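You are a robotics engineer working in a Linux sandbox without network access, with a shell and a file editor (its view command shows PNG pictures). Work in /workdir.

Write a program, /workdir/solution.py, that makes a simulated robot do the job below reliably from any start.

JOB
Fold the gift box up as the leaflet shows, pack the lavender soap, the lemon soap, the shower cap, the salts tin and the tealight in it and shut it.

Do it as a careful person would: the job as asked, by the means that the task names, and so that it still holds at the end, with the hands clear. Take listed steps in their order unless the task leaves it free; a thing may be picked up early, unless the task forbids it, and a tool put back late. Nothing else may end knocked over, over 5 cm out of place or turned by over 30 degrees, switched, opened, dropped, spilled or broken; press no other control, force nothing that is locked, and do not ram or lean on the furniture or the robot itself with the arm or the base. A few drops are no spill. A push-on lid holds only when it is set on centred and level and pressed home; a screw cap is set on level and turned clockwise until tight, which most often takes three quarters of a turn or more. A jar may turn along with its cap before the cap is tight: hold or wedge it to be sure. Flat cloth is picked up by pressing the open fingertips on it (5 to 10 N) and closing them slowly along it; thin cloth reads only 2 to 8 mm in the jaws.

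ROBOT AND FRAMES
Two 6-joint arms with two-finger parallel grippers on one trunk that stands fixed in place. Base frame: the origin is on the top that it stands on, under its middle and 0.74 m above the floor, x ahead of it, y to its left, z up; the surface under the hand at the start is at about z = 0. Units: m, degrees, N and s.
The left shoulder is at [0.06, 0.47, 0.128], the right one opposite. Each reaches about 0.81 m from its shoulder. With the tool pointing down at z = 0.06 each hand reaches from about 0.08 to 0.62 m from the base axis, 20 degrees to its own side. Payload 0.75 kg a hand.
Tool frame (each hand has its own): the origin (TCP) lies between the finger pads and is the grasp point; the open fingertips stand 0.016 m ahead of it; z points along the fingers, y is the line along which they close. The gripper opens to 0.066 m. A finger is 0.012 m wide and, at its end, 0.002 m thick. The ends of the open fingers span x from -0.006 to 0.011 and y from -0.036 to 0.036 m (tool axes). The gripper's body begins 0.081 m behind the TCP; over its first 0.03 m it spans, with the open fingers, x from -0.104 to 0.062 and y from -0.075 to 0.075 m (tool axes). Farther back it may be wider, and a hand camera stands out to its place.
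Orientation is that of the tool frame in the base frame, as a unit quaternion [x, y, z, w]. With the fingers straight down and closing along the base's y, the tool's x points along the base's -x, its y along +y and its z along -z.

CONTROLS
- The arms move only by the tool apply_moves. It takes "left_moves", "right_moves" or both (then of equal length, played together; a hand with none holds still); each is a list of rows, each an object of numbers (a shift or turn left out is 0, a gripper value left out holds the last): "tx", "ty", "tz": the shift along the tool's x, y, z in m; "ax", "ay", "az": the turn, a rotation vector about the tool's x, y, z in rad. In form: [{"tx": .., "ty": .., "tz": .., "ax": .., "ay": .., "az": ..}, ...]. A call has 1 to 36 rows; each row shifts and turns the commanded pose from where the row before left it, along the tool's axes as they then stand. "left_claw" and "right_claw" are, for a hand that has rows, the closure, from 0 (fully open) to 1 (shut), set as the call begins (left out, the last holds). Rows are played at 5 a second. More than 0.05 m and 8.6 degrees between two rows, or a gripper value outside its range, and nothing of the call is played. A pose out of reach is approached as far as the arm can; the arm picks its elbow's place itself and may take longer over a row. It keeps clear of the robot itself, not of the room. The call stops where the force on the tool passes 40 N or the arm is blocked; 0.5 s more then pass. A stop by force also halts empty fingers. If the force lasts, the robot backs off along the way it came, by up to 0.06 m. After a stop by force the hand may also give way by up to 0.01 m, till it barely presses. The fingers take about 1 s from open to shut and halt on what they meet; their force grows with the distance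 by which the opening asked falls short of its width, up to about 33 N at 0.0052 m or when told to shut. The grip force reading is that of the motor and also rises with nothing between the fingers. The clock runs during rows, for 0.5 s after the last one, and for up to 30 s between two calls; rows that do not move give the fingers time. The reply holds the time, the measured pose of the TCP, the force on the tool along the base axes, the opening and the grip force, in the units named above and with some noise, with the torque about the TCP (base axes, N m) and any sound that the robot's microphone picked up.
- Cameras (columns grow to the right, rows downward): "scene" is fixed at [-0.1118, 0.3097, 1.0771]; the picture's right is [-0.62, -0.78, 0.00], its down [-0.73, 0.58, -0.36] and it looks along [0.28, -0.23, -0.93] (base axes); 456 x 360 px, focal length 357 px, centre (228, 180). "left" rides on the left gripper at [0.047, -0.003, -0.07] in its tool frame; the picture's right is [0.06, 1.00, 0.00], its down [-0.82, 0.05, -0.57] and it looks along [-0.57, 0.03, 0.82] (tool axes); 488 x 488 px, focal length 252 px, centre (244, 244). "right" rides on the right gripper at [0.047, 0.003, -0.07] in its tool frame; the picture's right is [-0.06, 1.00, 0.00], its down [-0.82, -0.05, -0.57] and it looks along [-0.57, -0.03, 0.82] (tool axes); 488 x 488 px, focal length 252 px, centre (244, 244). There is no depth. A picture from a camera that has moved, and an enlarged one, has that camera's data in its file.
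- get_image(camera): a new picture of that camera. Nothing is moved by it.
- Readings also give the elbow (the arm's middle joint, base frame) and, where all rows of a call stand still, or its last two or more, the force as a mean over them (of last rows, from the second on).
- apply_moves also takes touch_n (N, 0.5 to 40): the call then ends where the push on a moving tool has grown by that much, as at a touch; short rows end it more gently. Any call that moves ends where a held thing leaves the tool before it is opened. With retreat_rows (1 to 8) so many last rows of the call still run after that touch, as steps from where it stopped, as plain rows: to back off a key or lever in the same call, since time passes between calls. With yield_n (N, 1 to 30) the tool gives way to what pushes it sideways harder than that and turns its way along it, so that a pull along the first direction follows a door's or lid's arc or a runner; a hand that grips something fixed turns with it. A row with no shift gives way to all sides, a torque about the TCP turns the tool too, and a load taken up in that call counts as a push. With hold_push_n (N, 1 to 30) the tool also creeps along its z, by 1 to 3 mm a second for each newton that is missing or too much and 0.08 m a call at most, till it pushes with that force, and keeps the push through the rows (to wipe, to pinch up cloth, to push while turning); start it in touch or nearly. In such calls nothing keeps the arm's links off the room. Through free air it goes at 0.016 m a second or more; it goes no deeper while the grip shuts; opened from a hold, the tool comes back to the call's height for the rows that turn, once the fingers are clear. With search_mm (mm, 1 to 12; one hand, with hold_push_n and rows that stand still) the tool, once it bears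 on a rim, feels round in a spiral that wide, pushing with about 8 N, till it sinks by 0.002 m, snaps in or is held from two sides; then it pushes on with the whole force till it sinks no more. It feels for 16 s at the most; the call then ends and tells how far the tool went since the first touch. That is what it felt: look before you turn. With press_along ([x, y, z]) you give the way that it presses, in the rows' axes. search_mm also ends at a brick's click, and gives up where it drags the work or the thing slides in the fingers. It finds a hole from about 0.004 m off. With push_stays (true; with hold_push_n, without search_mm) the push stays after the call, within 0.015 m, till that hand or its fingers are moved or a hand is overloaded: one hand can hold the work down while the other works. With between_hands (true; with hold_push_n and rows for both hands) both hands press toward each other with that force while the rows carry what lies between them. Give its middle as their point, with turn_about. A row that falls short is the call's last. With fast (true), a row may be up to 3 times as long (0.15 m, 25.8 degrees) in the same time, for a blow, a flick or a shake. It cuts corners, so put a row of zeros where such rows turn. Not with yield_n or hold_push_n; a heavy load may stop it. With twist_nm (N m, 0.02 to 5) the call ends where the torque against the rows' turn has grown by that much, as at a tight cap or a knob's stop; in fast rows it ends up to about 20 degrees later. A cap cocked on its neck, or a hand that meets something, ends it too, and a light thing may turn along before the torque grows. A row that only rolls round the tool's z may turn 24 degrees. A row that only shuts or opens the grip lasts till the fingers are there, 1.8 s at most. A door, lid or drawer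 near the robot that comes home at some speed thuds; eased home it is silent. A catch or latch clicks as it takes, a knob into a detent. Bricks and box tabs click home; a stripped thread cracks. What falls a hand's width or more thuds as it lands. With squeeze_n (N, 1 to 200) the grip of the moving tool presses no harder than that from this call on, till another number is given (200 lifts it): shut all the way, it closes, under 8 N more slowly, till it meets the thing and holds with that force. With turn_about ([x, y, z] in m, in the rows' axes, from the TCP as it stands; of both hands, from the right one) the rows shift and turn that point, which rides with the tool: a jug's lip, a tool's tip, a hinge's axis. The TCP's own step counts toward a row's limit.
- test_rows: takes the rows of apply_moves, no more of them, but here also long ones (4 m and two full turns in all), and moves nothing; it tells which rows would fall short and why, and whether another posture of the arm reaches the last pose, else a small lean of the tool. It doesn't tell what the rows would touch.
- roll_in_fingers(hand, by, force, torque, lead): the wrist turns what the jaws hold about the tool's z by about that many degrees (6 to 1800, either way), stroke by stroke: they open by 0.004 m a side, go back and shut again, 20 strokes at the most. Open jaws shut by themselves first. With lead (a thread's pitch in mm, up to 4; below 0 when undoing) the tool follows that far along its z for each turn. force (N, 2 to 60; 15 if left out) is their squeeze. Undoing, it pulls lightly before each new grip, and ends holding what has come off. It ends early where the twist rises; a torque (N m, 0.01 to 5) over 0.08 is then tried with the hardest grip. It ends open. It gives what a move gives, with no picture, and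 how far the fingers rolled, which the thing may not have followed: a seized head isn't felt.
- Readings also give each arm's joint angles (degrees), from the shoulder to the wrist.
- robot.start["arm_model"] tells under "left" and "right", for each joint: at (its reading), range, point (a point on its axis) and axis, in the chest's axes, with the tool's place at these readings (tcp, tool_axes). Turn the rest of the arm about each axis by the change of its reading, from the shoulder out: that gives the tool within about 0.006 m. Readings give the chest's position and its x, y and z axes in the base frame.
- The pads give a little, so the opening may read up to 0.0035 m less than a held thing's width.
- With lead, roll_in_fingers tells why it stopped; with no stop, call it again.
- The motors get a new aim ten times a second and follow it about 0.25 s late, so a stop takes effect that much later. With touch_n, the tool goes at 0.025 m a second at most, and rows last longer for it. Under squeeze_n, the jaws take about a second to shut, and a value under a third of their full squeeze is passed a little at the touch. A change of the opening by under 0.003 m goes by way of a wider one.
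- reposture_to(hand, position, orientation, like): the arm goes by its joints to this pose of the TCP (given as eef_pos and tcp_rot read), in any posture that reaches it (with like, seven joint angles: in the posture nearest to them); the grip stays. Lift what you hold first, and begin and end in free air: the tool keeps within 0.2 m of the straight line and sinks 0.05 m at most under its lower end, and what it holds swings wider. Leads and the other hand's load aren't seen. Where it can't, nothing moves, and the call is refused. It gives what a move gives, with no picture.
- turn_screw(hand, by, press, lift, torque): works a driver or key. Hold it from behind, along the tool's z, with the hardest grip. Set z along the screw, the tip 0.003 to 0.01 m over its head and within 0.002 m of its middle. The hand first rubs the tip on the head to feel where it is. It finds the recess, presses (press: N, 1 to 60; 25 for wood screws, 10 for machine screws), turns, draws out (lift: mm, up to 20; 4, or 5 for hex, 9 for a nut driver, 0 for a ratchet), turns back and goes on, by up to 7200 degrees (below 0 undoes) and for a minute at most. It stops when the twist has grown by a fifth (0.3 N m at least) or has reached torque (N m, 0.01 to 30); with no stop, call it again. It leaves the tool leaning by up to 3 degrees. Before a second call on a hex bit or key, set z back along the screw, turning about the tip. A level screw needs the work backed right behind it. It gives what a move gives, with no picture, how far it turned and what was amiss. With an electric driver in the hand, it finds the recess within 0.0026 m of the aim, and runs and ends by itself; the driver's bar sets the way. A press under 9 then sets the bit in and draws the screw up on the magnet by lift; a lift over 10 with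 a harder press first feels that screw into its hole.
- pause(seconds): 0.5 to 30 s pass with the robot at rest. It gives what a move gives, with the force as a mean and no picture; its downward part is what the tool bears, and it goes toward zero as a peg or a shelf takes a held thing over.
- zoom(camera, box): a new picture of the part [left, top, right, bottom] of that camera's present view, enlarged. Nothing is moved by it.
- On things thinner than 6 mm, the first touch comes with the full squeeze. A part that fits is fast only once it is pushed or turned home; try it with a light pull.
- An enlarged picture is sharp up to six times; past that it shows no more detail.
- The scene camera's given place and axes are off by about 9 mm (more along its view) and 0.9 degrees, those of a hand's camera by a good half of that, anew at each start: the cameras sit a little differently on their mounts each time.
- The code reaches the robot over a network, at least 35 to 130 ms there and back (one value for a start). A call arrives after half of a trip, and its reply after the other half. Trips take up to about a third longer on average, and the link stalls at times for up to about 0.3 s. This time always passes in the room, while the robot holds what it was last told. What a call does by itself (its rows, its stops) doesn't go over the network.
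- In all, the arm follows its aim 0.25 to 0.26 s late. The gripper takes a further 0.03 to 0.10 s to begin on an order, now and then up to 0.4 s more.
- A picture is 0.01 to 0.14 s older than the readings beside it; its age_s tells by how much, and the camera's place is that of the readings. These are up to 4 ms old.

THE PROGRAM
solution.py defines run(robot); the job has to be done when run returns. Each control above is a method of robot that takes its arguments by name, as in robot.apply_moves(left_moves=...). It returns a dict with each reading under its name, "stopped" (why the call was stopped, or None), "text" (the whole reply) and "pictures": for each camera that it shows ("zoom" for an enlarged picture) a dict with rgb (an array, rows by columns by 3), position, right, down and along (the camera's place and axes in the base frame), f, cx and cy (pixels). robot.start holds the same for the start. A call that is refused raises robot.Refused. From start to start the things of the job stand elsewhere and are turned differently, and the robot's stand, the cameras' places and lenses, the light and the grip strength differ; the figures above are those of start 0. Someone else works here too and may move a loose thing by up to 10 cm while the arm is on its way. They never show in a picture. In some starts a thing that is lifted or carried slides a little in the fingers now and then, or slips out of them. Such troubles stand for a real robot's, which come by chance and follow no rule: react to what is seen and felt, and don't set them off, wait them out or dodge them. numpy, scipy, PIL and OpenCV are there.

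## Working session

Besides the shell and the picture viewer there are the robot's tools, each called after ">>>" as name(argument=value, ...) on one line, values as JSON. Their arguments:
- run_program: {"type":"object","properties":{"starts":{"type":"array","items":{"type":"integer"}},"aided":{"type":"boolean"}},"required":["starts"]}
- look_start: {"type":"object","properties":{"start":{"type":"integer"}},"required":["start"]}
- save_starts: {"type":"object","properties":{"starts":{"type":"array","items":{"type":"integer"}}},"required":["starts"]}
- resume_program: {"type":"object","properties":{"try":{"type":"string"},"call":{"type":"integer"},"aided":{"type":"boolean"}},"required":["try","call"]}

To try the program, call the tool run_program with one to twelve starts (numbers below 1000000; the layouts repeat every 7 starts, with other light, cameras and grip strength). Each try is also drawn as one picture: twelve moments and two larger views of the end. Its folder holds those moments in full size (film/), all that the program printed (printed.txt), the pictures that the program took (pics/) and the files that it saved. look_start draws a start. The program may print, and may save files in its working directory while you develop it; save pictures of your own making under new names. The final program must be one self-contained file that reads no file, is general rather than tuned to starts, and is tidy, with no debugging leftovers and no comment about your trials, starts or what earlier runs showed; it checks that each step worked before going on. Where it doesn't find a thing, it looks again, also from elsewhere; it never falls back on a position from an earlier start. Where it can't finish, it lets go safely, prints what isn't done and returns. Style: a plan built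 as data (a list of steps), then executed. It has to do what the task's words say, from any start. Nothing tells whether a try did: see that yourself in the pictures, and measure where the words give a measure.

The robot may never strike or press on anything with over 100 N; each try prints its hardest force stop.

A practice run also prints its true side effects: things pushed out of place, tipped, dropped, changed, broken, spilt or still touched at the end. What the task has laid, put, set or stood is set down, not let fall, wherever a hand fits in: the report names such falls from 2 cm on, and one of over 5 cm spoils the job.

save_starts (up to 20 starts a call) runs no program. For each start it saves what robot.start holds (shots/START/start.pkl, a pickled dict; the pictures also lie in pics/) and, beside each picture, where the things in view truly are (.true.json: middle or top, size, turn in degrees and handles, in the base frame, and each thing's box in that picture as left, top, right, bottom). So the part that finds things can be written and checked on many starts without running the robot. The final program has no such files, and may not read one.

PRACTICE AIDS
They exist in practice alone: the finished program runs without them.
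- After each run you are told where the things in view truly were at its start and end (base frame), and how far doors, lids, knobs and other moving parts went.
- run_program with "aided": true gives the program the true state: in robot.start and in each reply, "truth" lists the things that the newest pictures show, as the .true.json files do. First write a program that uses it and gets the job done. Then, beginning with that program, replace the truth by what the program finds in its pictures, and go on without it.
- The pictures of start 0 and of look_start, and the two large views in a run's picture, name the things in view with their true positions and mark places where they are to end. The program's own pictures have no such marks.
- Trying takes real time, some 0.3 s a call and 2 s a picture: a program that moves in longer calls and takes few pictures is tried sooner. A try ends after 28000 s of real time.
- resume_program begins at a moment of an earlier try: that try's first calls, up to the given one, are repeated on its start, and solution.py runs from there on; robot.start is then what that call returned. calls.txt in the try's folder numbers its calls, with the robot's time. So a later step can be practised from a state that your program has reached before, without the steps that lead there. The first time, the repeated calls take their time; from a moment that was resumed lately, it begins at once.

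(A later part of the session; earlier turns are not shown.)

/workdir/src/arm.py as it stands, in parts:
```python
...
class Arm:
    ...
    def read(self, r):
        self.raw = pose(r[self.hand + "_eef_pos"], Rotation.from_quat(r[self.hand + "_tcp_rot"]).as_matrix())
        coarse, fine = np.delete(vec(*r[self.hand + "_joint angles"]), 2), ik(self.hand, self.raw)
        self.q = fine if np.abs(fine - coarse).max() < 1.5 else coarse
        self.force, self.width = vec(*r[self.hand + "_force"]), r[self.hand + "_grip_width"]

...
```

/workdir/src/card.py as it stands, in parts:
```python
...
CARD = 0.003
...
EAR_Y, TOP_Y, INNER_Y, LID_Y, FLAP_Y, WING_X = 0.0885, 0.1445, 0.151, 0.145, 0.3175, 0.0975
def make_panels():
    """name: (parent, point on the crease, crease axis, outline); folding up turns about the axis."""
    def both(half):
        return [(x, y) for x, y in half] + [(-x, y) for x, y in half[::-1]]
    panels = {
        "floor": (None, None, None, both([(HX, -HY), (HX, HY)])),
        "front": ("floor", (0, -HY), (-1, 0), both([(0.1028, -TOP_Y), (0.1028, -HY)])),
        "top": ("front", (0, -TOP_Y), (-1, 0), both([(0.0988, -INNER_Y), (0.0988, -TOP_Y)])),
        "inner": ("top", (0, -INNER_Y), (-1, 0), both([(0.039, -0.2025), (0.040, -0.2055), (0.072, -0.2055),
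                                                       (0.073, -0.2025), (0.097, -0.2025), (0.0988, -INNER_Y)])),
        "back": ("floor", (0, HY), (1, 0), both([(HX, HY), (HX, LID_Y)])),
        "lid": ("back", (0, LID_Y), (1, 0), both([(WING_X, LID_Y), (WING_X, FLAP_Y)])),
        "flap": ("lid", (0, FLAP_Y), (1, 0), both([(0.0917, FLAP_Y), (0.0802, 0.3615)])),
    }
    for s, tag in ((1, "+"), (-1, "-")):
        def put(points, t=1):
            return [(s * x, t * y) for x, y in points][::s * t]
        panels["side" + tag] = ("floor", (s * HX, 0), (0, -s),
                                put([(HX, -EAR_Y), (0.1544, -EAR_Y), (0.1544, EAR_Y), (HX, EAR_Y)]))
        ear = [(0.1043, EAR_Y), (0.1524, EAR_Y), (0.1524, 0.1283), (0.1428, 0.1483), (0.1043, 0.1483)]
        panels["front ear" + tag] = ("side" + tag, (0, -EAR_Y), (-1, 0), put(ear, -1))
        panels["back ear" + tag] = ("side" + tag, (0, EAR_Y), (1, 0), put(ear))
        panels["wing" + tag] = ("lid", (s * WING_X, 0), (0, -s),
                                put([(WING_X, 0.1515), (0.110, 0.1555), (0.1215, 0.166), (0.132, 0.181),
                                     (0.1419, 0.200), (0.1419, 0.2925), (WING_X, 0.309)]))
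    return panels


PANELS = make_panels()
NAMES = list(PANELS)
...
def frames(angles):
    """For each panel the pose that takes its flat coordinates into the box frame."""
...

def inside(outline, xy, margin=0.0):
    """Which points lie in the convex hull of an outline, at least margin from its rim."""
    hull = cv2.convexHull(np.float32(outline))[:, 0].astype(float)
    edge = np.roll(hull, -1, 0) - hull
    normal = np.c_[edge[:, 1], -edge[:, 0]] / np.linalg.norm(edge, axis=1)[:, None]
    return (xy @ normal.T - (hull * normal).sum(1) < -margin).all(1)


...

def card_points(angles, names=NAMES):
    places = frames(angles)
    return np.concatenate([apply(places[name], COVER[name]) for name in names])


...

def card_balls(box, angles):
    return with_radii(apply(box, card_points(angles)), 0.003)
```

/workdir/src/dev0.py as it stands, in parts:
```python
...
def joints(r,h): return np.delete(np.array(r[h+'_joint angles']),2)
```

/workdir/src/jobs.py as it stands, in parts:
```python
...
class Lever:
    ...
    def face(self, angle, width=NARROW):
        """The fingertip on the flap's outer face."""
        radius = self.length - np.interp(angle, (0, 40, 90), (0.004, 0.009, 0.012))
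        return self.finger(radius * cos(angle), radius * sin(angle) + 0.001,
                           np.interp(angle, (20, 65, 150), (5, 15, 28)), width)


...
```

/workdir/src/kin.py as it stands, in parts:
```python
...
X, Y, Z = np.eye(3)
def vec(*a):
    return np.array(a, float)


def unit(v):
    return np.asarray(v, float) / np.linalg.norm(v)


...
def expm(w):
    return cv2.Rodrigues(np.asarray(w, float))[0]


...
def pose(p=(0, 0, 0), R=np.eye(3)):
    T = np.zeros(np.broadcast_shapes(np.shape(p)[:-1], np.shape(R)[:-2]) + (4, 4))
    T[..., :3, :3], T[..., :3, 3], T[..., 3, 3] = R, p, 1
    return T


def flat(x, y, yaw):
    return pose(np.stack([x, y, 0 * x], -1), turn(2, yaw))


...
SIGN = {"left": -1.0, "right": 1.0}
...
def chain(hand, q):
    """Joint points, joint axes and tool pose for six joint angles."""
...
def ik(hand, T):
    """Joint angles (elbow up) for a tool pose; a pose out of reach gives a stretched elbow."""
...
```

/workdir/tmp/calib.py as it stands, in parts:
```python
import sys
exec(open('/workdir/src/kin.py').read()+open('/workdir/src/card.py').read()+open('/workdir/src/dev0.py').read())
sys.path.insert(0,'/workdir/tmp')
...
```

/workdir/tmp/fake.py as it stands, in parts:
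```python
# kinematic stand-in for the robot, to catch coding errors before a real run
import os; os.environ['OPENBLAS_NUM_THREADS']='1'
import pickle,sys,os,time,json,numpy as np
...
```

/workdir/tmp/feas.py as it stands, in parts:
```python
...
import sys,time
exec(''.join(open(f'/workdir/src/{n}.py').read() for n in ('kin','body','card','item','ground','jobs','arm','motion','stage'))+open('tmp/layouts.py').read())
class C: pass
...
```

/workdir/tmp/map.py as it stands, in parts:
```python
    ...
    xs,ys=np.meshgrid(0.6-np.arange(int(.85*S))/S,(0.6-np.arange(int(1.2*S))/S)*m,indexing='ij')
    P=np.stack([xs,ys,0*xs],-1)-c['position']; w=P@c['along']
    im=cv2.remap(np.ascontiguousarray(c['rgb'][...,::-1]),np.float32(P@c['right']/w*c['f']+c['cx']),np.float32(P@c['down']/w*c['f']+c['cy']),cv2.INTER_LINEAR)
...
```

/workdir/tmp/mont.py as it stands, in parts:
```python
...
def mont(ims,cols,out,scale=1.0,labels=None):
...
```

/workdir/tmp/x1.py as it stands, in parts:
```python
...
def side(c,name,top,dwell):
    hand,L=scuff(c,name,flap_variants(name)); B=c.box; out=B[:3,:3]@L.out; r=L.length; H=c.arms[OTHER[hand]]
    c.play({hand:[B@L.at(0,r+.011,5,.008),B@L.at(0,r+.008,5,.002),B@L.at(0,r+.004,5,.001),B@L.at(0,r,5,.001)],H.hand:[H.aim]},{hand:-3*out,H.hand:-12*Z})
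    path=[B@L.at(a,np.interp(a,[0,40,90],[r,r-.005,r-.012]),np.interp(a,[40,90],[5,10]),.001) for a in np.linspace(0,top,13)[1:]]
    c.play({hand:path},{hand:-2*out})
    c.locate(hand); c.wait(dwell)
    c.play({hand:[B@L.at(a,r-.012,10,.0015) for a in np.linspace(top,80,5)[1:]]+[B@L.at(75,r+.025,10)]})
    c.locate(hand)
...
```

View /workdir/tmp/a.png

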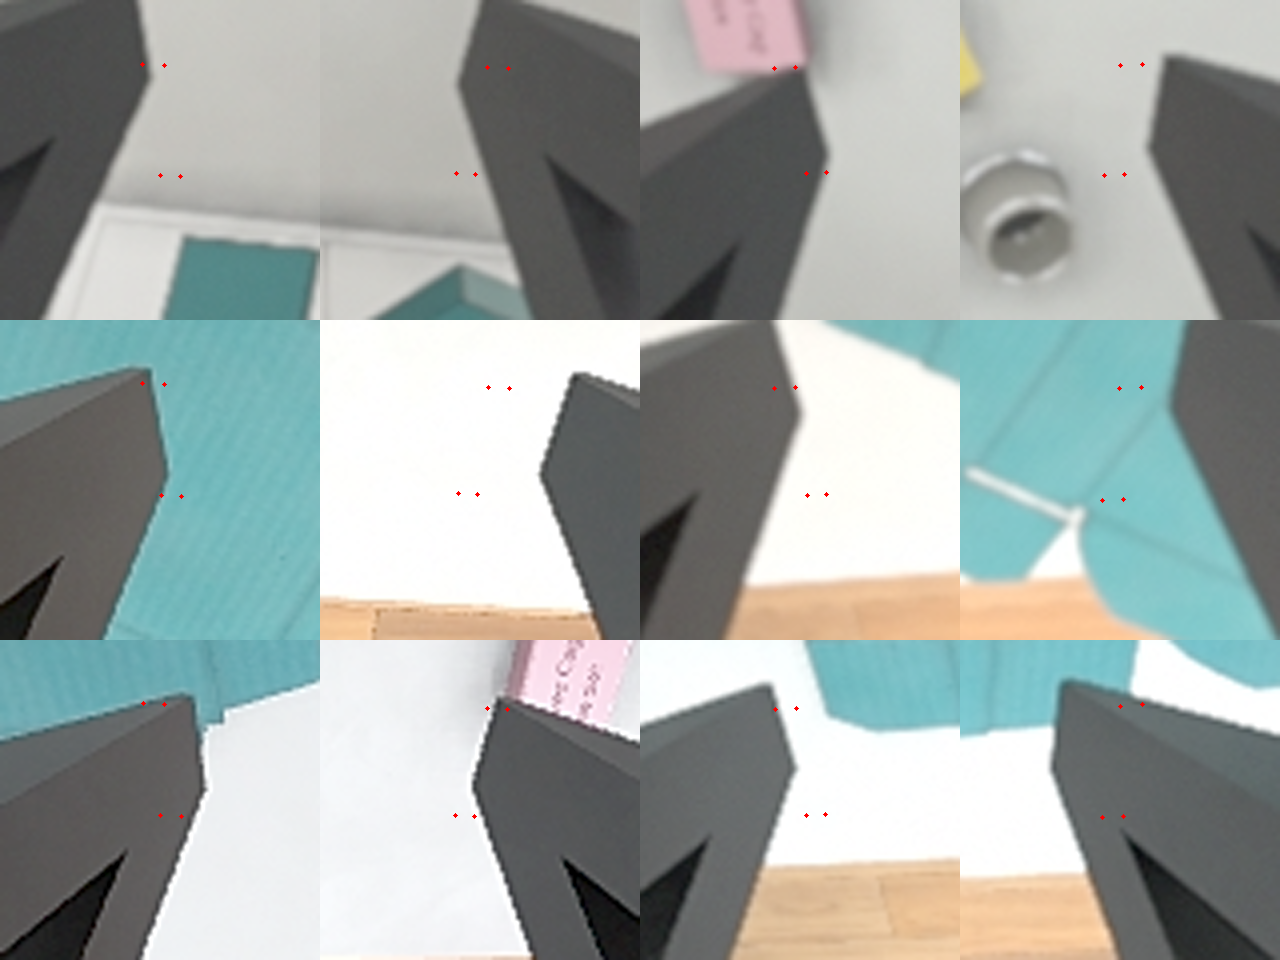

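```bash
cd /workdir && cp -r src old/src_2130 && python3 - <<'EOF'
s=open('src/card.py').read()
a=s.index('SLOTS = '); b=s.index('\n',a)
s=s[:a]+'''HINGES = NAMES[1:]
TABS = [[(s * 0.039, -0.2025), (s * 0.040, -0.2055), (s * 0.072, -0.2055), (s * 0.073, -0.2025)][::s] for s in (1, -1)]
PLATES = [(name, PANELS[name][3]) for name in NAMES] + [("inner", tab) for tab in TABS]'''+s[b:]
a=s.index('        "inner": ('); b=s.index('        "back": (')
s=s[:a]+'''        "inner": ("top", (0, -INNER_Y), (-1, 0), both([(0.097, -0.2025), (0.0988, -INNER_Y)])),\n'''+s[b:]
a=s.index('def inside('); b=s.index('def card_points')
s=s[:a]+'''def sides(outline):
    """Both ends and the outward normal of each side of an outline that runs anticlockwise."""
    ends = zip(np.array(outline), np.roll(outline, -1, 0))
    return [(a, b, unit(vec(b[1] - a[1], a[0] - b[0]))) for a, b in ends]


def inside(outline, xy):
    return np.all([(xy - a) @ normal < 0 for a, _, normal in sides(outline)], 0)


def along_sides(outline, gap):
    """Evenly spread points on an outline, each with the direction of its side."""
    counts = [round(np.linalg.norm(b - a) / gap) for a, b, _ in sides(outline)]
    return [(*(a + (b - a) * (k + 0.5) / n), *unit(b - a)) for (a, b, _), n in zip(sides(outline), counts) for k in range(n)]


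def make_cover(outline, gap=0.02):
    """Points that cover a panel."""
    grid = np.mgrid[-0.16:0.16:gap, -0.21:0.37:gap].reshape(2, -1).T
    xy = np.r_[np.array(along_sides(outline, 0.015))[:, :2], grid[inside(outline, grid)], outline]
    return np.c_[xy, np.full(len(xy), CARD / 2)]


COVER = {name: make_cover(PANELS[name][3]) for name in NAMES}


'''+s[b:]
a=s.index('def card_balls')
s=s[:a].rstrip()+'\n'
open('src/card.py','w').write(s)
EOF
grep -n "card_balls\|S_XY\|S_PANEL\|SLOTS" src/{kin,body,card,item,ground,jobs,arm,motion,stage,ops,dev}.py
cat > src/view.py <<'EOF'


# ---------------------------------------------------------------- pictures
def ramp(values, low, high):
    return np.clip((values - low) / (high - low), 0, 1)


def disc(size):
    return cv2.getStructuringElement(cv2.MORPH_ELLIPSE, (size, size))


def sample(image, uv):
    """Values of a picture at these places; 0 outside."""
    flat_uv = np.float32(uv - 0.5).reshape(-1, 2)
    padded = np.resize(flat_uv, (len(flat_uv) // 1000 + 1, 1000, 2))
    values = cv2.remap(image, padded, None, cv2.INTER_LINEAR).reshape((-1,) + image.shape[2:])
    return values[:len(flat_uv)].reshape(uv.shape[:-1] + image.shape[2:])


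def camera_pose(picture):
    return pose(picture["position"], Rotation.from_matrix(np.c_[picture["right"], picture["down"], picture["along"]]).as_matrix())


class View:
    """A picture with its colours sorted: teal is the card, and where it is dark the robot hides what lies behind."""

    def __init__(self, camera, picture, q=None):
        self.camera, self.q, self.pose = camera, q, camera_pose(picture)
        self.f, self.centre = picture["f"], vec(picture["cx"], picture["cy"])
        rgb = cv2.GaussianBlur(np.float32(picture["rgb"]), (0, 0), 0.6)
        plain = (rgb.min(2) > 0.72 * rgb.max(2)) & (rgb.min(2) > 90) & (rgb.max(2) < 252)
        white = np.median(rgb[plain], 0) if plain.sum() > 3000 else np.ones(3)
        self.rgb = rgb * np.float32(white.mean() / white)
        red, green, blue = np.moveaxis(self.rgb, 2, 0)
        self.tint = green - red - np.maximum(blue - 1.15 * green, 0)
        self.teal = ramp(self.tint / (green + red + 20), 0.08, 0.24)
        dark = np.uint8((self.rgb.max(2) < 85) & (self.teal < 0.5))
        self.clear = np.float32(1 - cv2.dilate(cv2.morphologyEx(dark, cv2.MORPH_OPEN, disc(7)), disc(5)))

    def project(self, points):
        local = (points - self.pose[:3, 3]) @ self.pose[:3, :3]
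        return np.clip(self.centre + self.f * local[..., :2] / np.maximum(local[..., 2:], 1e-4), -9000, 9000)

    def rays(self, uv):
        return np.concatenate([(uv - self.centre) / self.f, np.ones(uv.shape[:-1] + (1,))], -1) @ self.pose[:3, :3].T

    def pixels(self, step):
        rows, columns = self.clear.shape
        return np.mgrid[step / 2:columns:step, step / 2:rows:step].reshape(2, -1).T

    def normals(self, points, directions):
        """Where edges through these points lie in the picture, and the directions square to them."""
        uv = self.project(points)
        along = self.project(points + 1e-4 * directions) - uv
        return uv, along[:, ::-1] * (1, -1) / (np.linalg.norm(along, axis=1)[:, None] + 1e-9)

    def leverage(self, points, normals):
        """How far each edge moves along its normal in the picture, for each part of a twist of its point."""
        local = (points - self.pose[:3, 3]) @ self.pose[:3, :3]
        slope = np.c_[normals, -(normals * local[:, :2]).sum(1) / local[:, 2]] * (self.f / local[:, 2:])
        slope = slope @ self.pose[:3, :3].T
        return np.c_[np.cross(points, slope), slope]


STEPS = np.arange(-44, 44.1, 1.0)


def find_steps(tint, inner, clear, uv, normals, reach):
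    """How far along each normal a region ends, and whether it was found to end within reach."""
    steps = STEPS[np.abs(STEPS) <= reach.max(initial=0) + 4]
    line = uv[:, None] + steps[:, None] * normals[:, None]
    tint, inner, clear = (sample(image, line) for image in (tint, inner, clear))
    fall = tint[:, 2:-4] - tint[:, 4:-2], tint[:, 1:-5] - tint[:, 3:-3], tint[:, 3:-3] - tint[:, 5:-1]
    drop = np.maximum(inner[:, :-6], inner[:, 1:-5]) - np.minimum(inner[:, 4:-2], inner[:, 5:-1])
    far = np.abs(steps[3:-3]) / (reach[:, None] + 1)
    valid = (drop > 0.45) & (fall[0] > fall[1]) & (fall[0] >= fall[2]) & (fall[0] > 6) & (clear[:, :-6] * clear[:, 6:] > 0.9)
    best = np.argmax(valid * (far < 1) * (1.5 - far) * drop, 1)
    here, before, after = (a[np.arange(len(uv)), best] for a in fall)
    found = (valid & (far < 1)).any(1)
    return steps[3:-3][best] + 0.5 * (after - before) / np.maximum(2 * here - before - after, 1e-3) * found, found


# ---------------------------------------------------------------- how the card looks
def make_faces():
    """For each plate the planes that bound it, and which of them are printed teal rather than cut."""
    planes, printed = np.zeros((len(PLATES), 9, 4), "f4"), np.ones((len(PLATES), 9), bool)
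    planes[:] = (0, 0, -1, 0)
    planes[:, 0] = (0, 0, 1, -CARD)
    for k, (_, outline) in enumerate(PLATES):
        for j, (a, b, normal) in enumerate(sides(outline), 2):
            planes[k, j] = (*normal, 0, -normal @ a)
            printed[k, j] = any(inside(other, (a + b) / 2 + 0.0005 * normal) for _, other in PLATES)
    return planes, printed


PLANES, PRINTED = make_faces()
OWNER = np.array([NAMES.index(name) for name, _ in PLATES])
RIMS = np.array([(OWNER[k], x, y, z, dx, dy, 0) for k, (_, outline) in enumerate(PLATES)
                 for x, y, dx, dy in along_sides(outline, 0.007) for z in (0, CARD)])


def lineage(name):
    return [name] + lineage(PANELS[name][0]) if name else []


MOVED_BY = np.array([[hinge in lineage(name) for hinge in HINGES] for name in NAMES])


def cast(places, origin, rays):
    """For each ray, how far it goes till it meets the card, and whether it meets a teal face."""
    planes = (PLANES @ np.linalg.inv(places[OWNER])).astype("f4")
    height, rate = planes @ np.float32([*origin, 1]), planes[..., :3] @ np.float32(rays.T)
    way = -height[..., None] / np.where(np.abs(rate) < 1e-9, np.float32(1e-9), rate)
    entries = np.where(rate < 0, way, np.float32(0))
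    entry = entries.max(1)
    entry[(entry >= np.where(rate < 0, np.float32(9), way).min(1)) | (entry == 0)] = np.inf
    plate, each = entry.argmin(0), np.arange(len(rays))
    distance = entry[plate, each]
    return distance, PRINTED[plate, entries[plate, :, each].argmax(1)] & np.isfinite(distance)


def rim_points(places, rims):
    T = places[rims[:, 0].astype(int)]
    return np.einsum("nij,nj->ni", T[:, :3, :3], rims[:, 1:4]) + T[:, :3, 3], np.einsum("nij,nj->ni", T[:, :3, :3], rims[:, 4:])


def visible_rims(view, places):
    """The pieces of the card's edges where teal ends in this view, turned so that their normals point away from it."""
    uv, normals = view.normals(*rim_points(places, RIMS))
    probes = uv + np.array([-1.2, 1.2, -3.5, 3.5])[:, None, None] * normals
    seen = np.flatnonzero(sample(view.clear, probes[2:]).min(0) > 0.9)
    distance, teal = cast(places, view.pose[:3, 3], view.rays(probes[:3, seen] * (1, 1, 0)[0]).reshape(-1, 3))
    distance, teal = distance.reshape(3, -1), teal.reshape(3, -1)
    own = (rim_points(places, RIMS[seen])[0] - view.pose[:3, 3]) @ view.pose[:3, 2]
    good = (teal[0] != teal[1]) & (distance[:2].min(0) > own - 0.012)
    rims = RIMS[seen[good]]
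    rims[teal[1, good], 4:] *= -1
    return rims
EOF
python3 - <<'EOF'
s=open('/workdir/src/view.py').read()
s=s.replace("view.rays(probes[:3, seen] * (1, 1, 0)[0])","view.rays(probes[:2, seen])").replace("distance.reshape(3, -1), teal.reshape(3, -1)","distance.reshape(2, -1), teal.reshape(2, -1)").replace("distance[:2].min(0)","distance.min(0)")
open('/workdir/src/view.py','w').write(s)
EOF
cat > src/belief.py <<'EOF'


# ---------------------------------------------------------------- what is believed, and how surely
BOX, FOLDS = np.arange(3), 3 + np.arange(len(HINGES))
MOUNT = {camera: 17 + 6 * k + np.arange(6) for k, camera in enumerate(("left", "right", "scene"))}
OFFSET = {hand: 35 + 12 * k + np.arange(6) for k, hand in enumerate(SIGN)}
SWAY = {hand: OFFSET[hand] + 6 for hand in SIGN}
SWAYING = vec(0.06, 0.12, 0.12, 0.15, 0.2, 0.2)


def twists(points, axes):
    """The twists of turns by one degree about these axes."""
    return np.radians(np.c_[axes, np.cross(points, axes)])


def shifts(directions):
    return np.c_[0 * directions, directions]


class Belief:
    """A Kalman filter over the box's pose, the folds, the cameras' mounts and the errors of the joints."""

    def __init__(self, start):
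        self.x, spread = np.zeros(59), np.zeros(59)
        spread[BOX], spread[FOLDS], spread[MOUNT["scene"]] = (0.03, 0.03, 4), 0.1, [0.008, 0.008, 0.014] + [0.9] * 3
        self.mounts, self.last = {}, {}
        for hand in SIGN:
            spread[MOUNT[hand]], spread[OFFSET[hand]], spread[SWAY[hand]] = [0.004] * 3 + [0.4] * 3, (0.7, 0.7, 0.7, 1, 1.2, 3), SWAYING
            tool = pose(start[hand + "_eef_pos"], Rotation.from_quat(start[hand + "_tcp_rot"]).as_matrix())
            self.mounts[hand], self.last[hand] = np.linalg.inv(tool) @ camera_pose(start["pictures"][hand]), ik(hand, tool)
        self.P = np.diag(spread ** 2)

    def view(self, camera, picture):
        view = View(camera, picture)
        view.given = view.pose
        if camera in SIGN:
            view.q = ik(camera, view.given @ np.linalg.inv(self.mounts[camera]))
        self.aim(view, self.x)
        return view

    def aim(self, view, x):
        """Put a view's camera where it truly is; returns what moves it, and by which twists."""
        mount, hand = x[MOUNT[view.camera]], view.camera
        place, index, moves = view.given, MOUNT[view.camera], np.zeros((0, 6))
        if hand in SIGN:
            points, axes, tool = chain(hand, view.q + x[OFFSET[hand]] + x[SWAY[hand]])
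            place, index = tool @ self.mounts[hand], np.r_[index, OFFSET[hand], SWAY[hand]]
            moves = np.tile(twists(points, axes), (2, 1))
        view.pose = place @ pose(mount[:3], expm(np.radians(mount[3:])))
        return index, np.r_[shifts(place[:3, :3].T), twists(view.pose[:3, 3], place[:3, :3].T), moves]

    def set(self, index, mean, spread):
        """Forget what was believed of some values."""
        self.P[index], self.P[:, index] = 0, 0
        self.x[index], self.P[index, index] = mean, np.square(spread)

    def blur(self, index, spread):
        self.P[index, index] += np.square(spread)

    def move(self, hand, q):
        """The part of the joints' errors that depends on the posture fades as the arm moves on."""
        kept, index = 0.95 * np.exp(-np.linalg.norm(q - self.last[hand]) / 40), SWAY[hand]
        self.x[index] *= kept
        self.P[index] *= kept
        self.P[:, index] *= kept
        self.blur(index, SWAYING * np.sqrt(1 - kept ** 2))
        self.last[hand] = q

    def places(self, x):
        return flat(*x[BOX]) @ np.array(list(frames(dict(zip(HINGES, x[FOLDS]))).values()))

    def edges(self, view, x, rims):
        """Where pieces of the card's edges lie in a view, their normals, and how each value moves them."""
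        places = self.places(x)
        index, moves = self.aim(view, x)
        points, directions = rim_points(places, rims)
        uv, normals = view.normals(points, directions)
        leverage = view.leverage(points, normals)
        pivots, axes = rim_points(places, CREASES)
        J = np.zeros((len(uv), len(x)))
        J[:, BOX] = leverage @ np.r_[shifts(np.array([X, Y])), twists(places[0, :3, 3], Z[None])].T
        J[:, FOLDS] = leverage @ twists(pivots, axes).T * MOVED_BY[rims[:, 0].astype(int)]
        J[:, index] = -leverage @ moves.T
        return uv, normals, J

    def solve(self, x, J, misses, noise, scale):
        """The values that best fit misses measured at x, with little heed to those beyond scale; and their covariance."""
        known, step = np.linalg.inv(self.P), 0 * x
        for _ in range(4):
            weights = 1 / noise ** 2 / (1 + ((misses - J @ step) / scale) ** 2) ** 2
            information = known + (J.T * weights) @ J
            step = np.linalg.solve(information, J.T @ (weights * misses) + known @ (self.x - x))
            scale = np.maximum(0.7 * scale, 1.2)
        return x + step, np.linalg.inv(information)

    def settle(self, view, x, P, rounds):
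        """Fit the card's edges to a view, beginning at x and seeking as far as P suggests."""
        for k, share in enumerate(rounds):
            if k % 2 == 0:
                self.aim(view, x)
                rims = visible_rims(view, self.places(x))
            uv, normals, J = self.edges(view, x, rims)
            reach = np.clip(share * np.sqrt(((J @ P) * J).sum(1)), 2.5, 40)
            misses, found = find_steps(view.tint, view.teal, view.clear, uv, normals, reach)
            noise = np.hypot(0.4, 0.0004 * np.linalg.norm(J[:, MOUNT[view.camera][:3]], axis=1)) * max(1, found.sum() / 25) ** 0.5
            x, fitted = self.solve(x, J[found], misses[found], noise[found], reach[found])
        return x, fitted

    def judge(self, view, x):
        """How well values explain a view: as a score, as the number of edges that fit, and of those that should."""
        self.aim(view, x)
        places = self.places(x)
        uv, normals, J = self.edges(view, x, visible_rims(view, places))
        reach = 1.5 + 0.0007 * np.linalg.norm(J[:, MOUNT[view.camera][:3]], axis=1)
        misses, found = find_steps(view.tint, view.teal, view.clear, uv, normals, reach)
        pixels = view.pixels(11 if view.camera in SIGN else 7)
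        teal = cast(places, view.pose[:3, 3], view.rays(pixels))[1]
        agreement = (sample(view.clear, pixels) * (2 * sample(view.teal, pixels) - 1)) @ teal
        surprise = (x - self.x) @ np.linalg.solve(self.P, x - self.x)
        return 1.4 * found.sum() - 0.4 * len(found) + agreement - surprise, found.sum(), len(found)

    def fit(self, view, chance):
        """The best of several fits to a view, from guesses spread as widely as the doubt; with its judgement."""
        doubt = np.sqrt(np.diag(self.P))[FOLDS]
        guesses = [self.x] + [self.x + k * self.P[j] / self.P[j, j] ** 0.5 for j in FOLDS[doubt > 7] for k in (-2, -1, 1, 2)]
        guesses += list(chance.multivariate_normal(self.x, self.P, 3))
        narrow = np.ones(len(self.x))
        narrow[FOLDS] = np.minimum(1, 7 / doubt)
        P = self.P * np.outer(narrow, narrow)
        fits = [self.settle(view, x, P, (2.2, 1.4, 0.8, 0.4))[0] for x in guesses]
        x = max(fits, key=lambda x: self.judge(view, x)[0])
        x, P = self.settle(view, x, P, (0.6, 0.3, 0.1, 0))
        return x, P, self.judge(view, x)


CREASES = np.array([(NAMES.index(name), *PANELS[name][1], CARD / 2, *PANELS[name][2], 0) for name in HINGES])
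EOF
cat > tmp/vis.py <<'EOF'
import os; os.environ['OPENBLAS_NUM_THREADS']='1'
import pickle,sys,json,time,glob
sys.path.insert(0,'/workdir/tmp'); from mont import mont
for n in ('kin','body','card','item','ground','view','belief','find'):
    f=f'/workdir/src/{n}.py'
    if os.path.exists(f): exec(compile(open(f).read(),f,'exec'))
np.set_printoptions(precision=2,suppress=True,linewidth=170)
def overlay(B,view,x,rgb):
    im=np.ascontiguousarray(rgb[...,::-1]); B.aim(view,x)
    uv,n,J=B.edges(view,x,visible_rims(view,B.places(x)))
    m,f=find_steps(view.tint,view.teal,view.clear,uv,n,np.full(len(uv),2.5))
    for u,o in zip(uv,f): cv2.circle(im,tuple(np.int32((u-.5)*16)),20,(0,255,255) if o else (0,0,255),-1,cv2.LINE_AA,4)
    return im
def survey_data(n): return pickle.load(open(f'/workdir/runs/077_start{n}/survey.pkl','rb'))
def truth_of(d):
    T={}
    for r in d['log']:
        for t in r['truth']: T[t['name']]=t
    return T
EOF
cat > tmp/t1.py <<'EOF'
exec(open('/workdir/tmp/vis.py').read())
for n in map(int,sys.argv[1:]):
    d=survey_data(n); T=truth_of(d); B=Belief(d['start']); t=T['gift box']; true=vec(*t['centre'][:2],t['yaw']); B.x[BOX]=true+(.01,-.01,1); B.set(BOX,B.x[BOX],(.015,.015,1.5))
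    ims=[]; ch=np.random.default_rng(0); log=sorted(d['log'],key=lambda r:r['cam']!='scene')
    for r in log:
        t0=time.time(); v=B.view(r['cam'],r['pic'])
        if v.camera in SIGN: B.move(v.camera,v.q)
        x,P,j=B.fit(v,ch); B.x,B.P=x,P
        print(r['cam'],np.round(j),(x[BOX]-true)*(1000,1000,1),round(time.time()-t0,2)); ims.append(overlay(B,v,x,r['pic']['rgb']))
    for h in SIGN: print(h,x[OFFSET[h]],x[MOUNT[h]]*([1000]*3+[1]*3),np.sqrt(np.diag(P))[MOUNT[h]]*([1000]*3+[1]*3))
mont(ims,4,'/workdir/tmp/a.png',.8)
EOF
python3 tmp/t1.py 4
```

```text
scene [781. 458. 460.] [ 3.63 -0.28  0.65] 0.62
scene [806. 480. 482.] [-0.24  2.38  0.69] 0.58
scene [844. 511. 514.] [-2.04  3.54  0.72] 0.48
left [351. 125. 125.] [2.09 9.35 0.29] 0.29
right [806. 313. 344.] [0.58 3.62 0.11] 0.37
left [725. 515. 517.] [0.71 2.64 0.06] 0.42
right [913. 446. 490.] [-0.83  2.83 -0.05] 0.55
left [415. 211. 212.] [-0.73  2.39  0.01] 0.28
right [879. 385. 425.] [-1.71  2.24 -0.07] 0.34
left [227. 104. 104.] [-0.76  0.7  -0.27] 0.26
right [687. 290. 295.] [-1.5  -0.   -0.32] 0.33
left [ 0.56  0.19 -0.35  0.33 -0.34  2.87] [ 3.76  2.24  5.9  -0.48  0.29  0.11] [1.33 1.7  2.11 0.17 0.26 0.34]
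right [-0.22 -0.03  0.36  0.44 -0.03  2.  ] [-2.6  -0.56  1.29  0.19  0.    0.07] [1.32 1.76 1.75 0.14 0.26 0.34]
```

View /workdir/tmp/a.png

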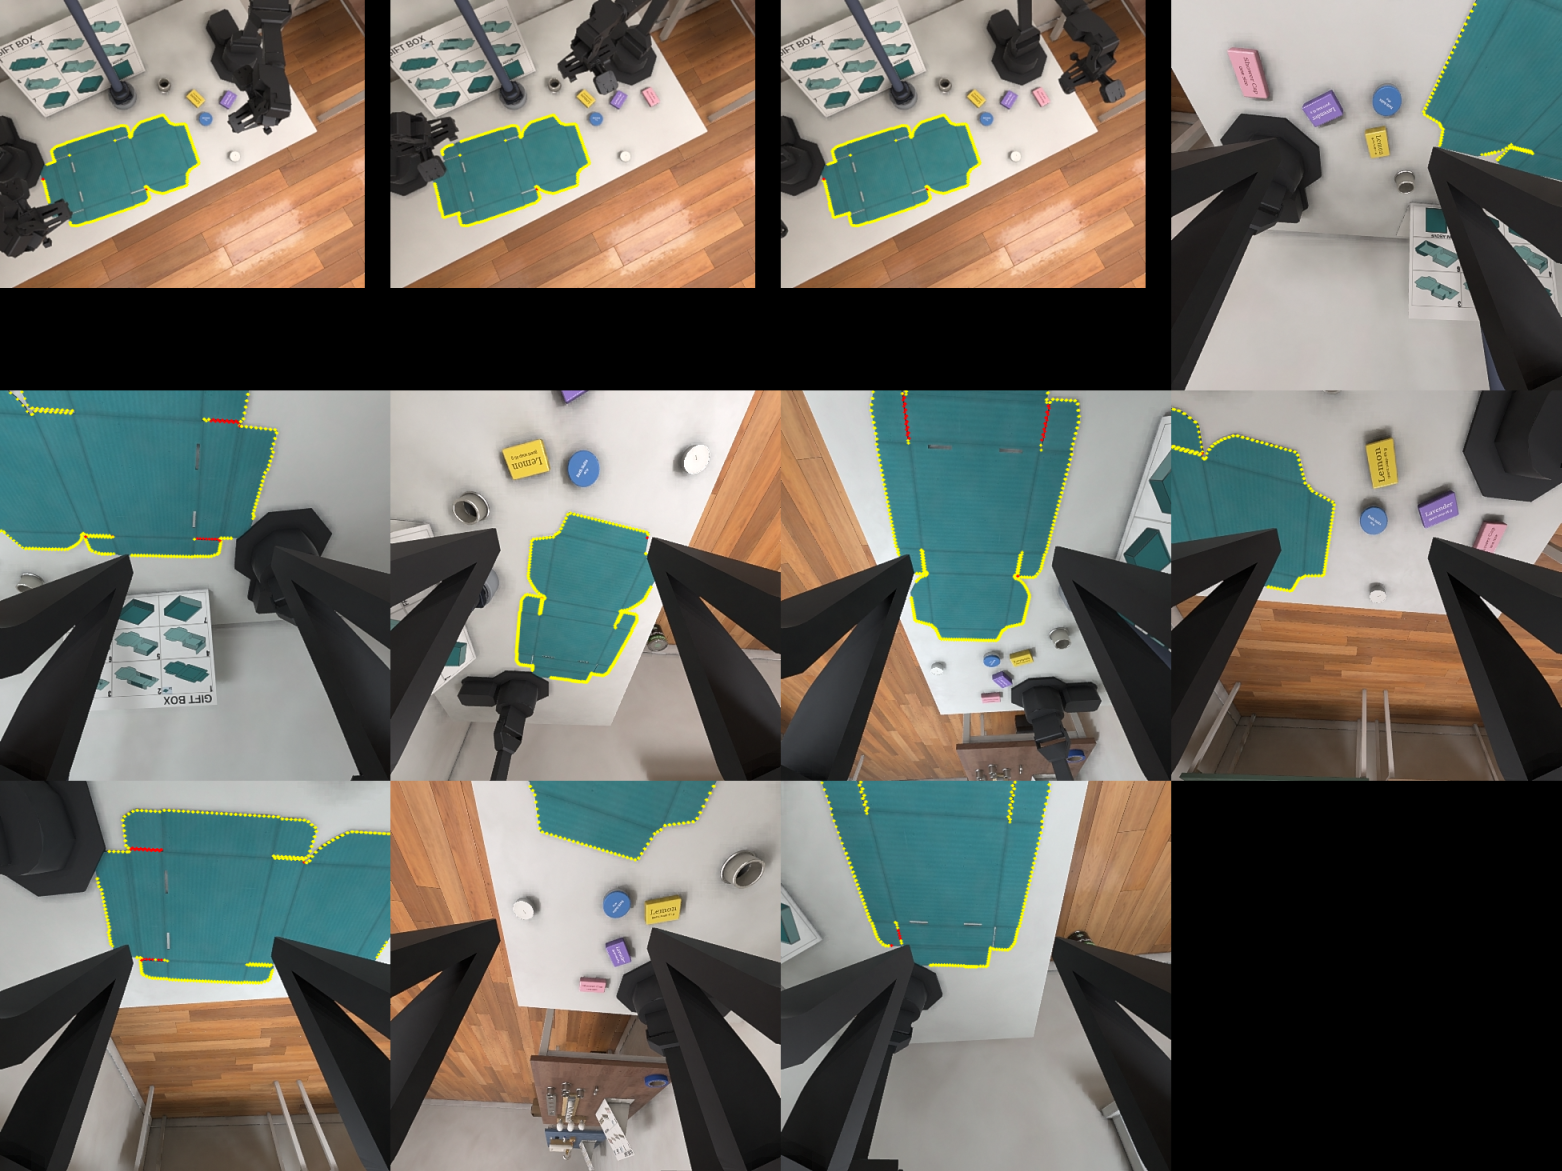

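```bash
cd /workdir && python3 - <<'EOF'
s=open('src/view.py').read()
a=s.index("    probes = uv +"); b=s.index("    rims = RIMS[seen[good]]")
s=s[:a]+'''    seen = np.flatnonzero(sample(view.clear, uv + vec(-3.5, 3.5)[:, None, None] * normals).min(0) > 0.9)
    probes = uv[seen] + vec(-1, 1, -2.6, 2.6)[:, None, None] * normals[seen]
    distance, teal = (a.reshape(4, -1) for a in cast(places, view.pose[:3, 3], view.rays(probes).reshape(-1, 3)))
    own = (rim_points(places, RIMS[seen])[0] - view.pose[:3, 3]) @ view.pose[:3, 2]
    good = (teal[0] != teal[1]) & (teal[:2] == teal[2:]).all(0) & (distance.min(0) > own - 0.02)
'''+s[b:]
open('src/view.py','w').write(s)
EOF
cat > tmp/t2.py <<'EOF'
exec(open('/workdir/tmp/vis.py').read())
from scipy.optimize import least_squares
def model(m,w):
    hi,lo,pad,z,a,b,c,d,th=m; P=[];Dr=[]
    for s in (1,-1):
        for p0,dr,ts in (((hi,w/2+pad,z),(-1,0,0),np.linspace(.002,.008,5)),((lo,w/2+pad,z),(-a,b,-1),np.linspace(.003,.035,10)),((hi,w/2+pad+th,z),(-c,-d,1),-np.linspace(.003,.028,10))):
            for t in ts: P.append((vec(*p0)+t*vec(*dr))*(1,s,1)); Dr.append(-s*vec(*dr)*(1,s,1))
    return np.array(P),np.array(Dr)
m0=vec(.005,-.005,0,.016,.39,.09,.2,.47,.002)
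cams=[]; ims=[]
for n in (0,1,2,3,4,5,6,7,10,16):
    d=survey_data(n); T=truth_of(d); B=Belief(d['start']); t=T['gift box']; true=vec(*t['centre'][:2],t['yaw']); B.set(BOX,true,(.0005,.0005,.3))
    ch=np.random.default_rng(0); V=[]
    for r in d['log']:
        if r['cam']=='scene': continue
        v=B.view(r['cam'],r['pic']); B.move(v.camera,v.q); B.x,B.P,j=B.fit(v,ch); V.append(v)
        if j[1]<.85*j[2]: print(n,r['cam'],j)
    for h in SIGN:
        vs=[v for v in V if v.camera==h]; v=vs[0]; lum=np.max([u.rgb.max(2) for u in vs],0); w=d['log'][1]['w'][h]
        x0=B.x[MOUNT[h]]; P0=B.P[np.ix_(MOUNT[h],MOUNT[h])]; x=x0.copy(); M=B.mounts[h]
        def proj(x,m,v=v,M=M,w=w):
            v.pose=M@pose(x[:3],expm(np.radians(x[3:]))); return v.normals(*model(m,w))
        L=np.linalg.cholesky(np.linalg.inv(P0)).T
        for reach in (16,8,4,3):
            uv,nn=proj(x,m0); off,f=find_steps(-lum,ramp(lum,115,70),0*lum+1,uv,nn,np.full(len(uv),reach)); tg=uv+off[:,None]*nn
            x=least_squares(lambda x:np.r_[((proj(x,m0)[0]-tg)*nn).sum(1)[f],L@(x-x0)],x,x_scale=[.001]*3+[.3]*3,loss='soft_l1').x
        cams.append((proj,tg,nn,f,x0,L,x)); print(n,h,f.sum(),np.round(np.std(off[f]),2),x0*([1000]*3+[1]*3),(x-x0)*([1000]*3+[1]*3),B.x[OFFSET[h]])
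def res(y):
    m=y[:9]; out=[(m-m0)/vec(.002,.002,.001,.001,.1,.1,.1,.1,.001)]
    for k,(proj,tg,nn,f,x0,L,_) in enumerate(cams):
        x=y[9+6*k:15+6*k]; out+=[((proj(x,m)[0]-tg)*nn).sum(1)[f]/.6,L@(x-x0)]
    return np.concatenate(out)
s=least_squares(res,np.r_[m0,np.concatenate([c[-1] for c in cams])],x_scale='jac',loss='soft_l1')
print(np.round(s.x[:9],4).tolist(),np.sqrt(np.mean(s.fun**2)),np.round(np.sqrt(np.diag(np.linalg.inv(s.jac.T@s.jac)))[:9],4).tolist())
D=np.array([(s.x[9+6*k:15+6*k]-c[4])*([1000]*3+[1]*3) for k,c in enumerate(cams)]); print(D.mean(0),D.std(0)); print((s.x[9:].reshape(-1,6)*([1000]*3+[1]*3)).std(0))
EOF
python3 tmp/t2.py
```

```text
0 left 50 0.96 [ 1.74  1.92 -0.73 -0.66 -0.39 -0.32] [ 0.15  4.59  6.03  0.25  0.08 -0.1 ] [-2.34 -0.49  0.06  5.54  0.18  1.43]
0 right 50 0.98 [ 0.22 -4.95  0.85 -0.24  0.05  0.05] [-2.08  5.2   5.35  0.33 -0.18  0.41] [-1.43 -0.39 -0.25  4.54 -0.6  -0.22]
1 left 50 1.01 [-0.96  0.35  1.42 -0.41 -0.03 -0.1 ] [ 0.89  2.69  9.57  0.75 -0.09  0.09] [-1.52 -0.27  0.17  4.21  0.44  3.95]
1 right 50 0.92 [ 3.06  1.17 -0.36  0.65  0.23  0.11] [ 1.19  2.23  7.8   0.27 -0.12  0.09] [-0.54  0.03  0.49 -0.07 -0.62 -1.49]
2 left 49 1.12 [-1.12  3.27 12.04 -0.05 -0.02  0.05] [-0.63 -2.2   7.13  0.23 -0.47  0.88] [ 0.06  0.12  0.6  -0.47 -0.21 -2.7 ]
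2 right 50 0.93 [-5.28 -1.    8.25 -0.28  0.32  0.3 ] [ 1.37  3.82  1.42  0.33  0.03 -0.27] [-0.31 -1.04  0.08  3.04 -0.54  1.39]
3 left 50 0.97 [-4.41 -3.26  8.84 -0.37  0.29  0.24] [ 0.97  3.    3.9   0.43 -0.11  0.12] [ 1.28  0.12  0.08  0.78 -2.52  0.08]
3 right 50 1.02 [-0.56  1.64  8.36 -0.84  0.21  0.17] [-2.14  2.42  3.62  0.2  -0.03  0.23] [ 0.47 -0.24 -0.29  0.1  -0.73  0.87]
4 left 50 0.91 [ 3.76  2.3   5.56 -0.52  0.31  0.12] [ 1.3   4.07  4.84  0.52 -0.03  0.01] [ 0.4   0.16 -0.29  0.36 -0.44  2.8 ]
4 right 50 0.9 [-3.23 -0.13 -0.39  0.08  0.04  0.1 ] [ 2.27  0.95  6.07  0.12 -0.08 -0.22] [-0.55  0.15  0.48  0.5  -0.23  1.6 ]
5 left 50 0.91 [ 0.04  0.87 -3.88 -0.07 -0.08  0.02] [-0.2   2.6   2.14  0.19 -0.07  0.16] [-0.39  0.05 -0.42  1.89 -0.33 -3.82]
5 right 50 1.09 [-1.53  1.5   6.6   0.06  0.31  0.22] [ 1.72  1.33  7.41  0.69  0.04 -0.28] [-0.46 -0.44  0.2   0.91  0.31 -0.24]
6 left 50 0.81 [-3.64  0.8  -5.73  0.11  0.12  0.19] [ 1.1   1.58  4.95  0.27 -0.01 -0.03] [-1.74 -0.09  0.18  3.19  2.45 -3.43]
6 right 50 0.82 [ 3.75  1.61 -2.83  0.09 -0.29 -0.23] [ 1.06  2.38 -0.4   0.09 -0.13  0.13] [ 1.87  0.2  -0.75 -2.21 -1.87  0.36]
7 left 50 1.03 [ 0.6  -7.55  4.51  0.25  0.03 -0.02] [-0.95  1.02  6.7   0.32 -0.03  0.16] [-1.74 -0.5   0.84  5.55 -0.55  1.32]
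7 right 50 0.89 [ 0.76  1.07  1.78 -0.06 -0.1  -0.07] [-1.4   5.06  0.96  0.3   0.15 -0.14] [-0.58 -0.68 -0.4   4.45 -0.18  0.38]
10 left 50 0.85 [ 1.31  0.98  1.71 -0.05 -0.07 -0.08] [ 3.57  7.67  0.02  0.28  0.06 -0.44] [ 1.3  -0.28 -0.59  0.69 -1.67  0.68]
10 right 50 0.91 [ 2.47 -6.04  4.29 -0.16 -0.05 -0.05] [ 0.46  2.91  3.34  0.11 -0.02 -0.03] [ 0.28 -0.19  0.08  0.15 -1.28  0.54]
16 left 50 1.12 [-6.   -4.72  2.66  0.03 -0.06  0.05] [ 0.68 -2.86  8.04  0.11  0.08 -0.16] [-0.2   0.11  0.63 -0.51 -0.05 -1.68]
16 right 50 1.0 [ 0.41  0.43  7.45 -0.24  0.51  0.39] [ 4.41  6.62  3.4   0.6  -0.16 -0.31] [-0.52 -0.92 -0.09  3.05 -0.64  1.39]
[0.0087, -0.0013, 0.0004, 0.0156, 0.3412, 0.0896, 0.203, 0.4306, 0.0017] 0.4679688437933426 [0.0006, 0.0007, 0.0005, 0.001, 0.0142, 0.0075, 0.006, 0.0215, 0.0006]
[ 0.74  0.19  0.02 -0.01 -0.08  0.01] [1.66 2.55 2.83 0.15 0.14 0.29]
[3.2  4.15 5.67 0.34 0.22 0.3 ]
```

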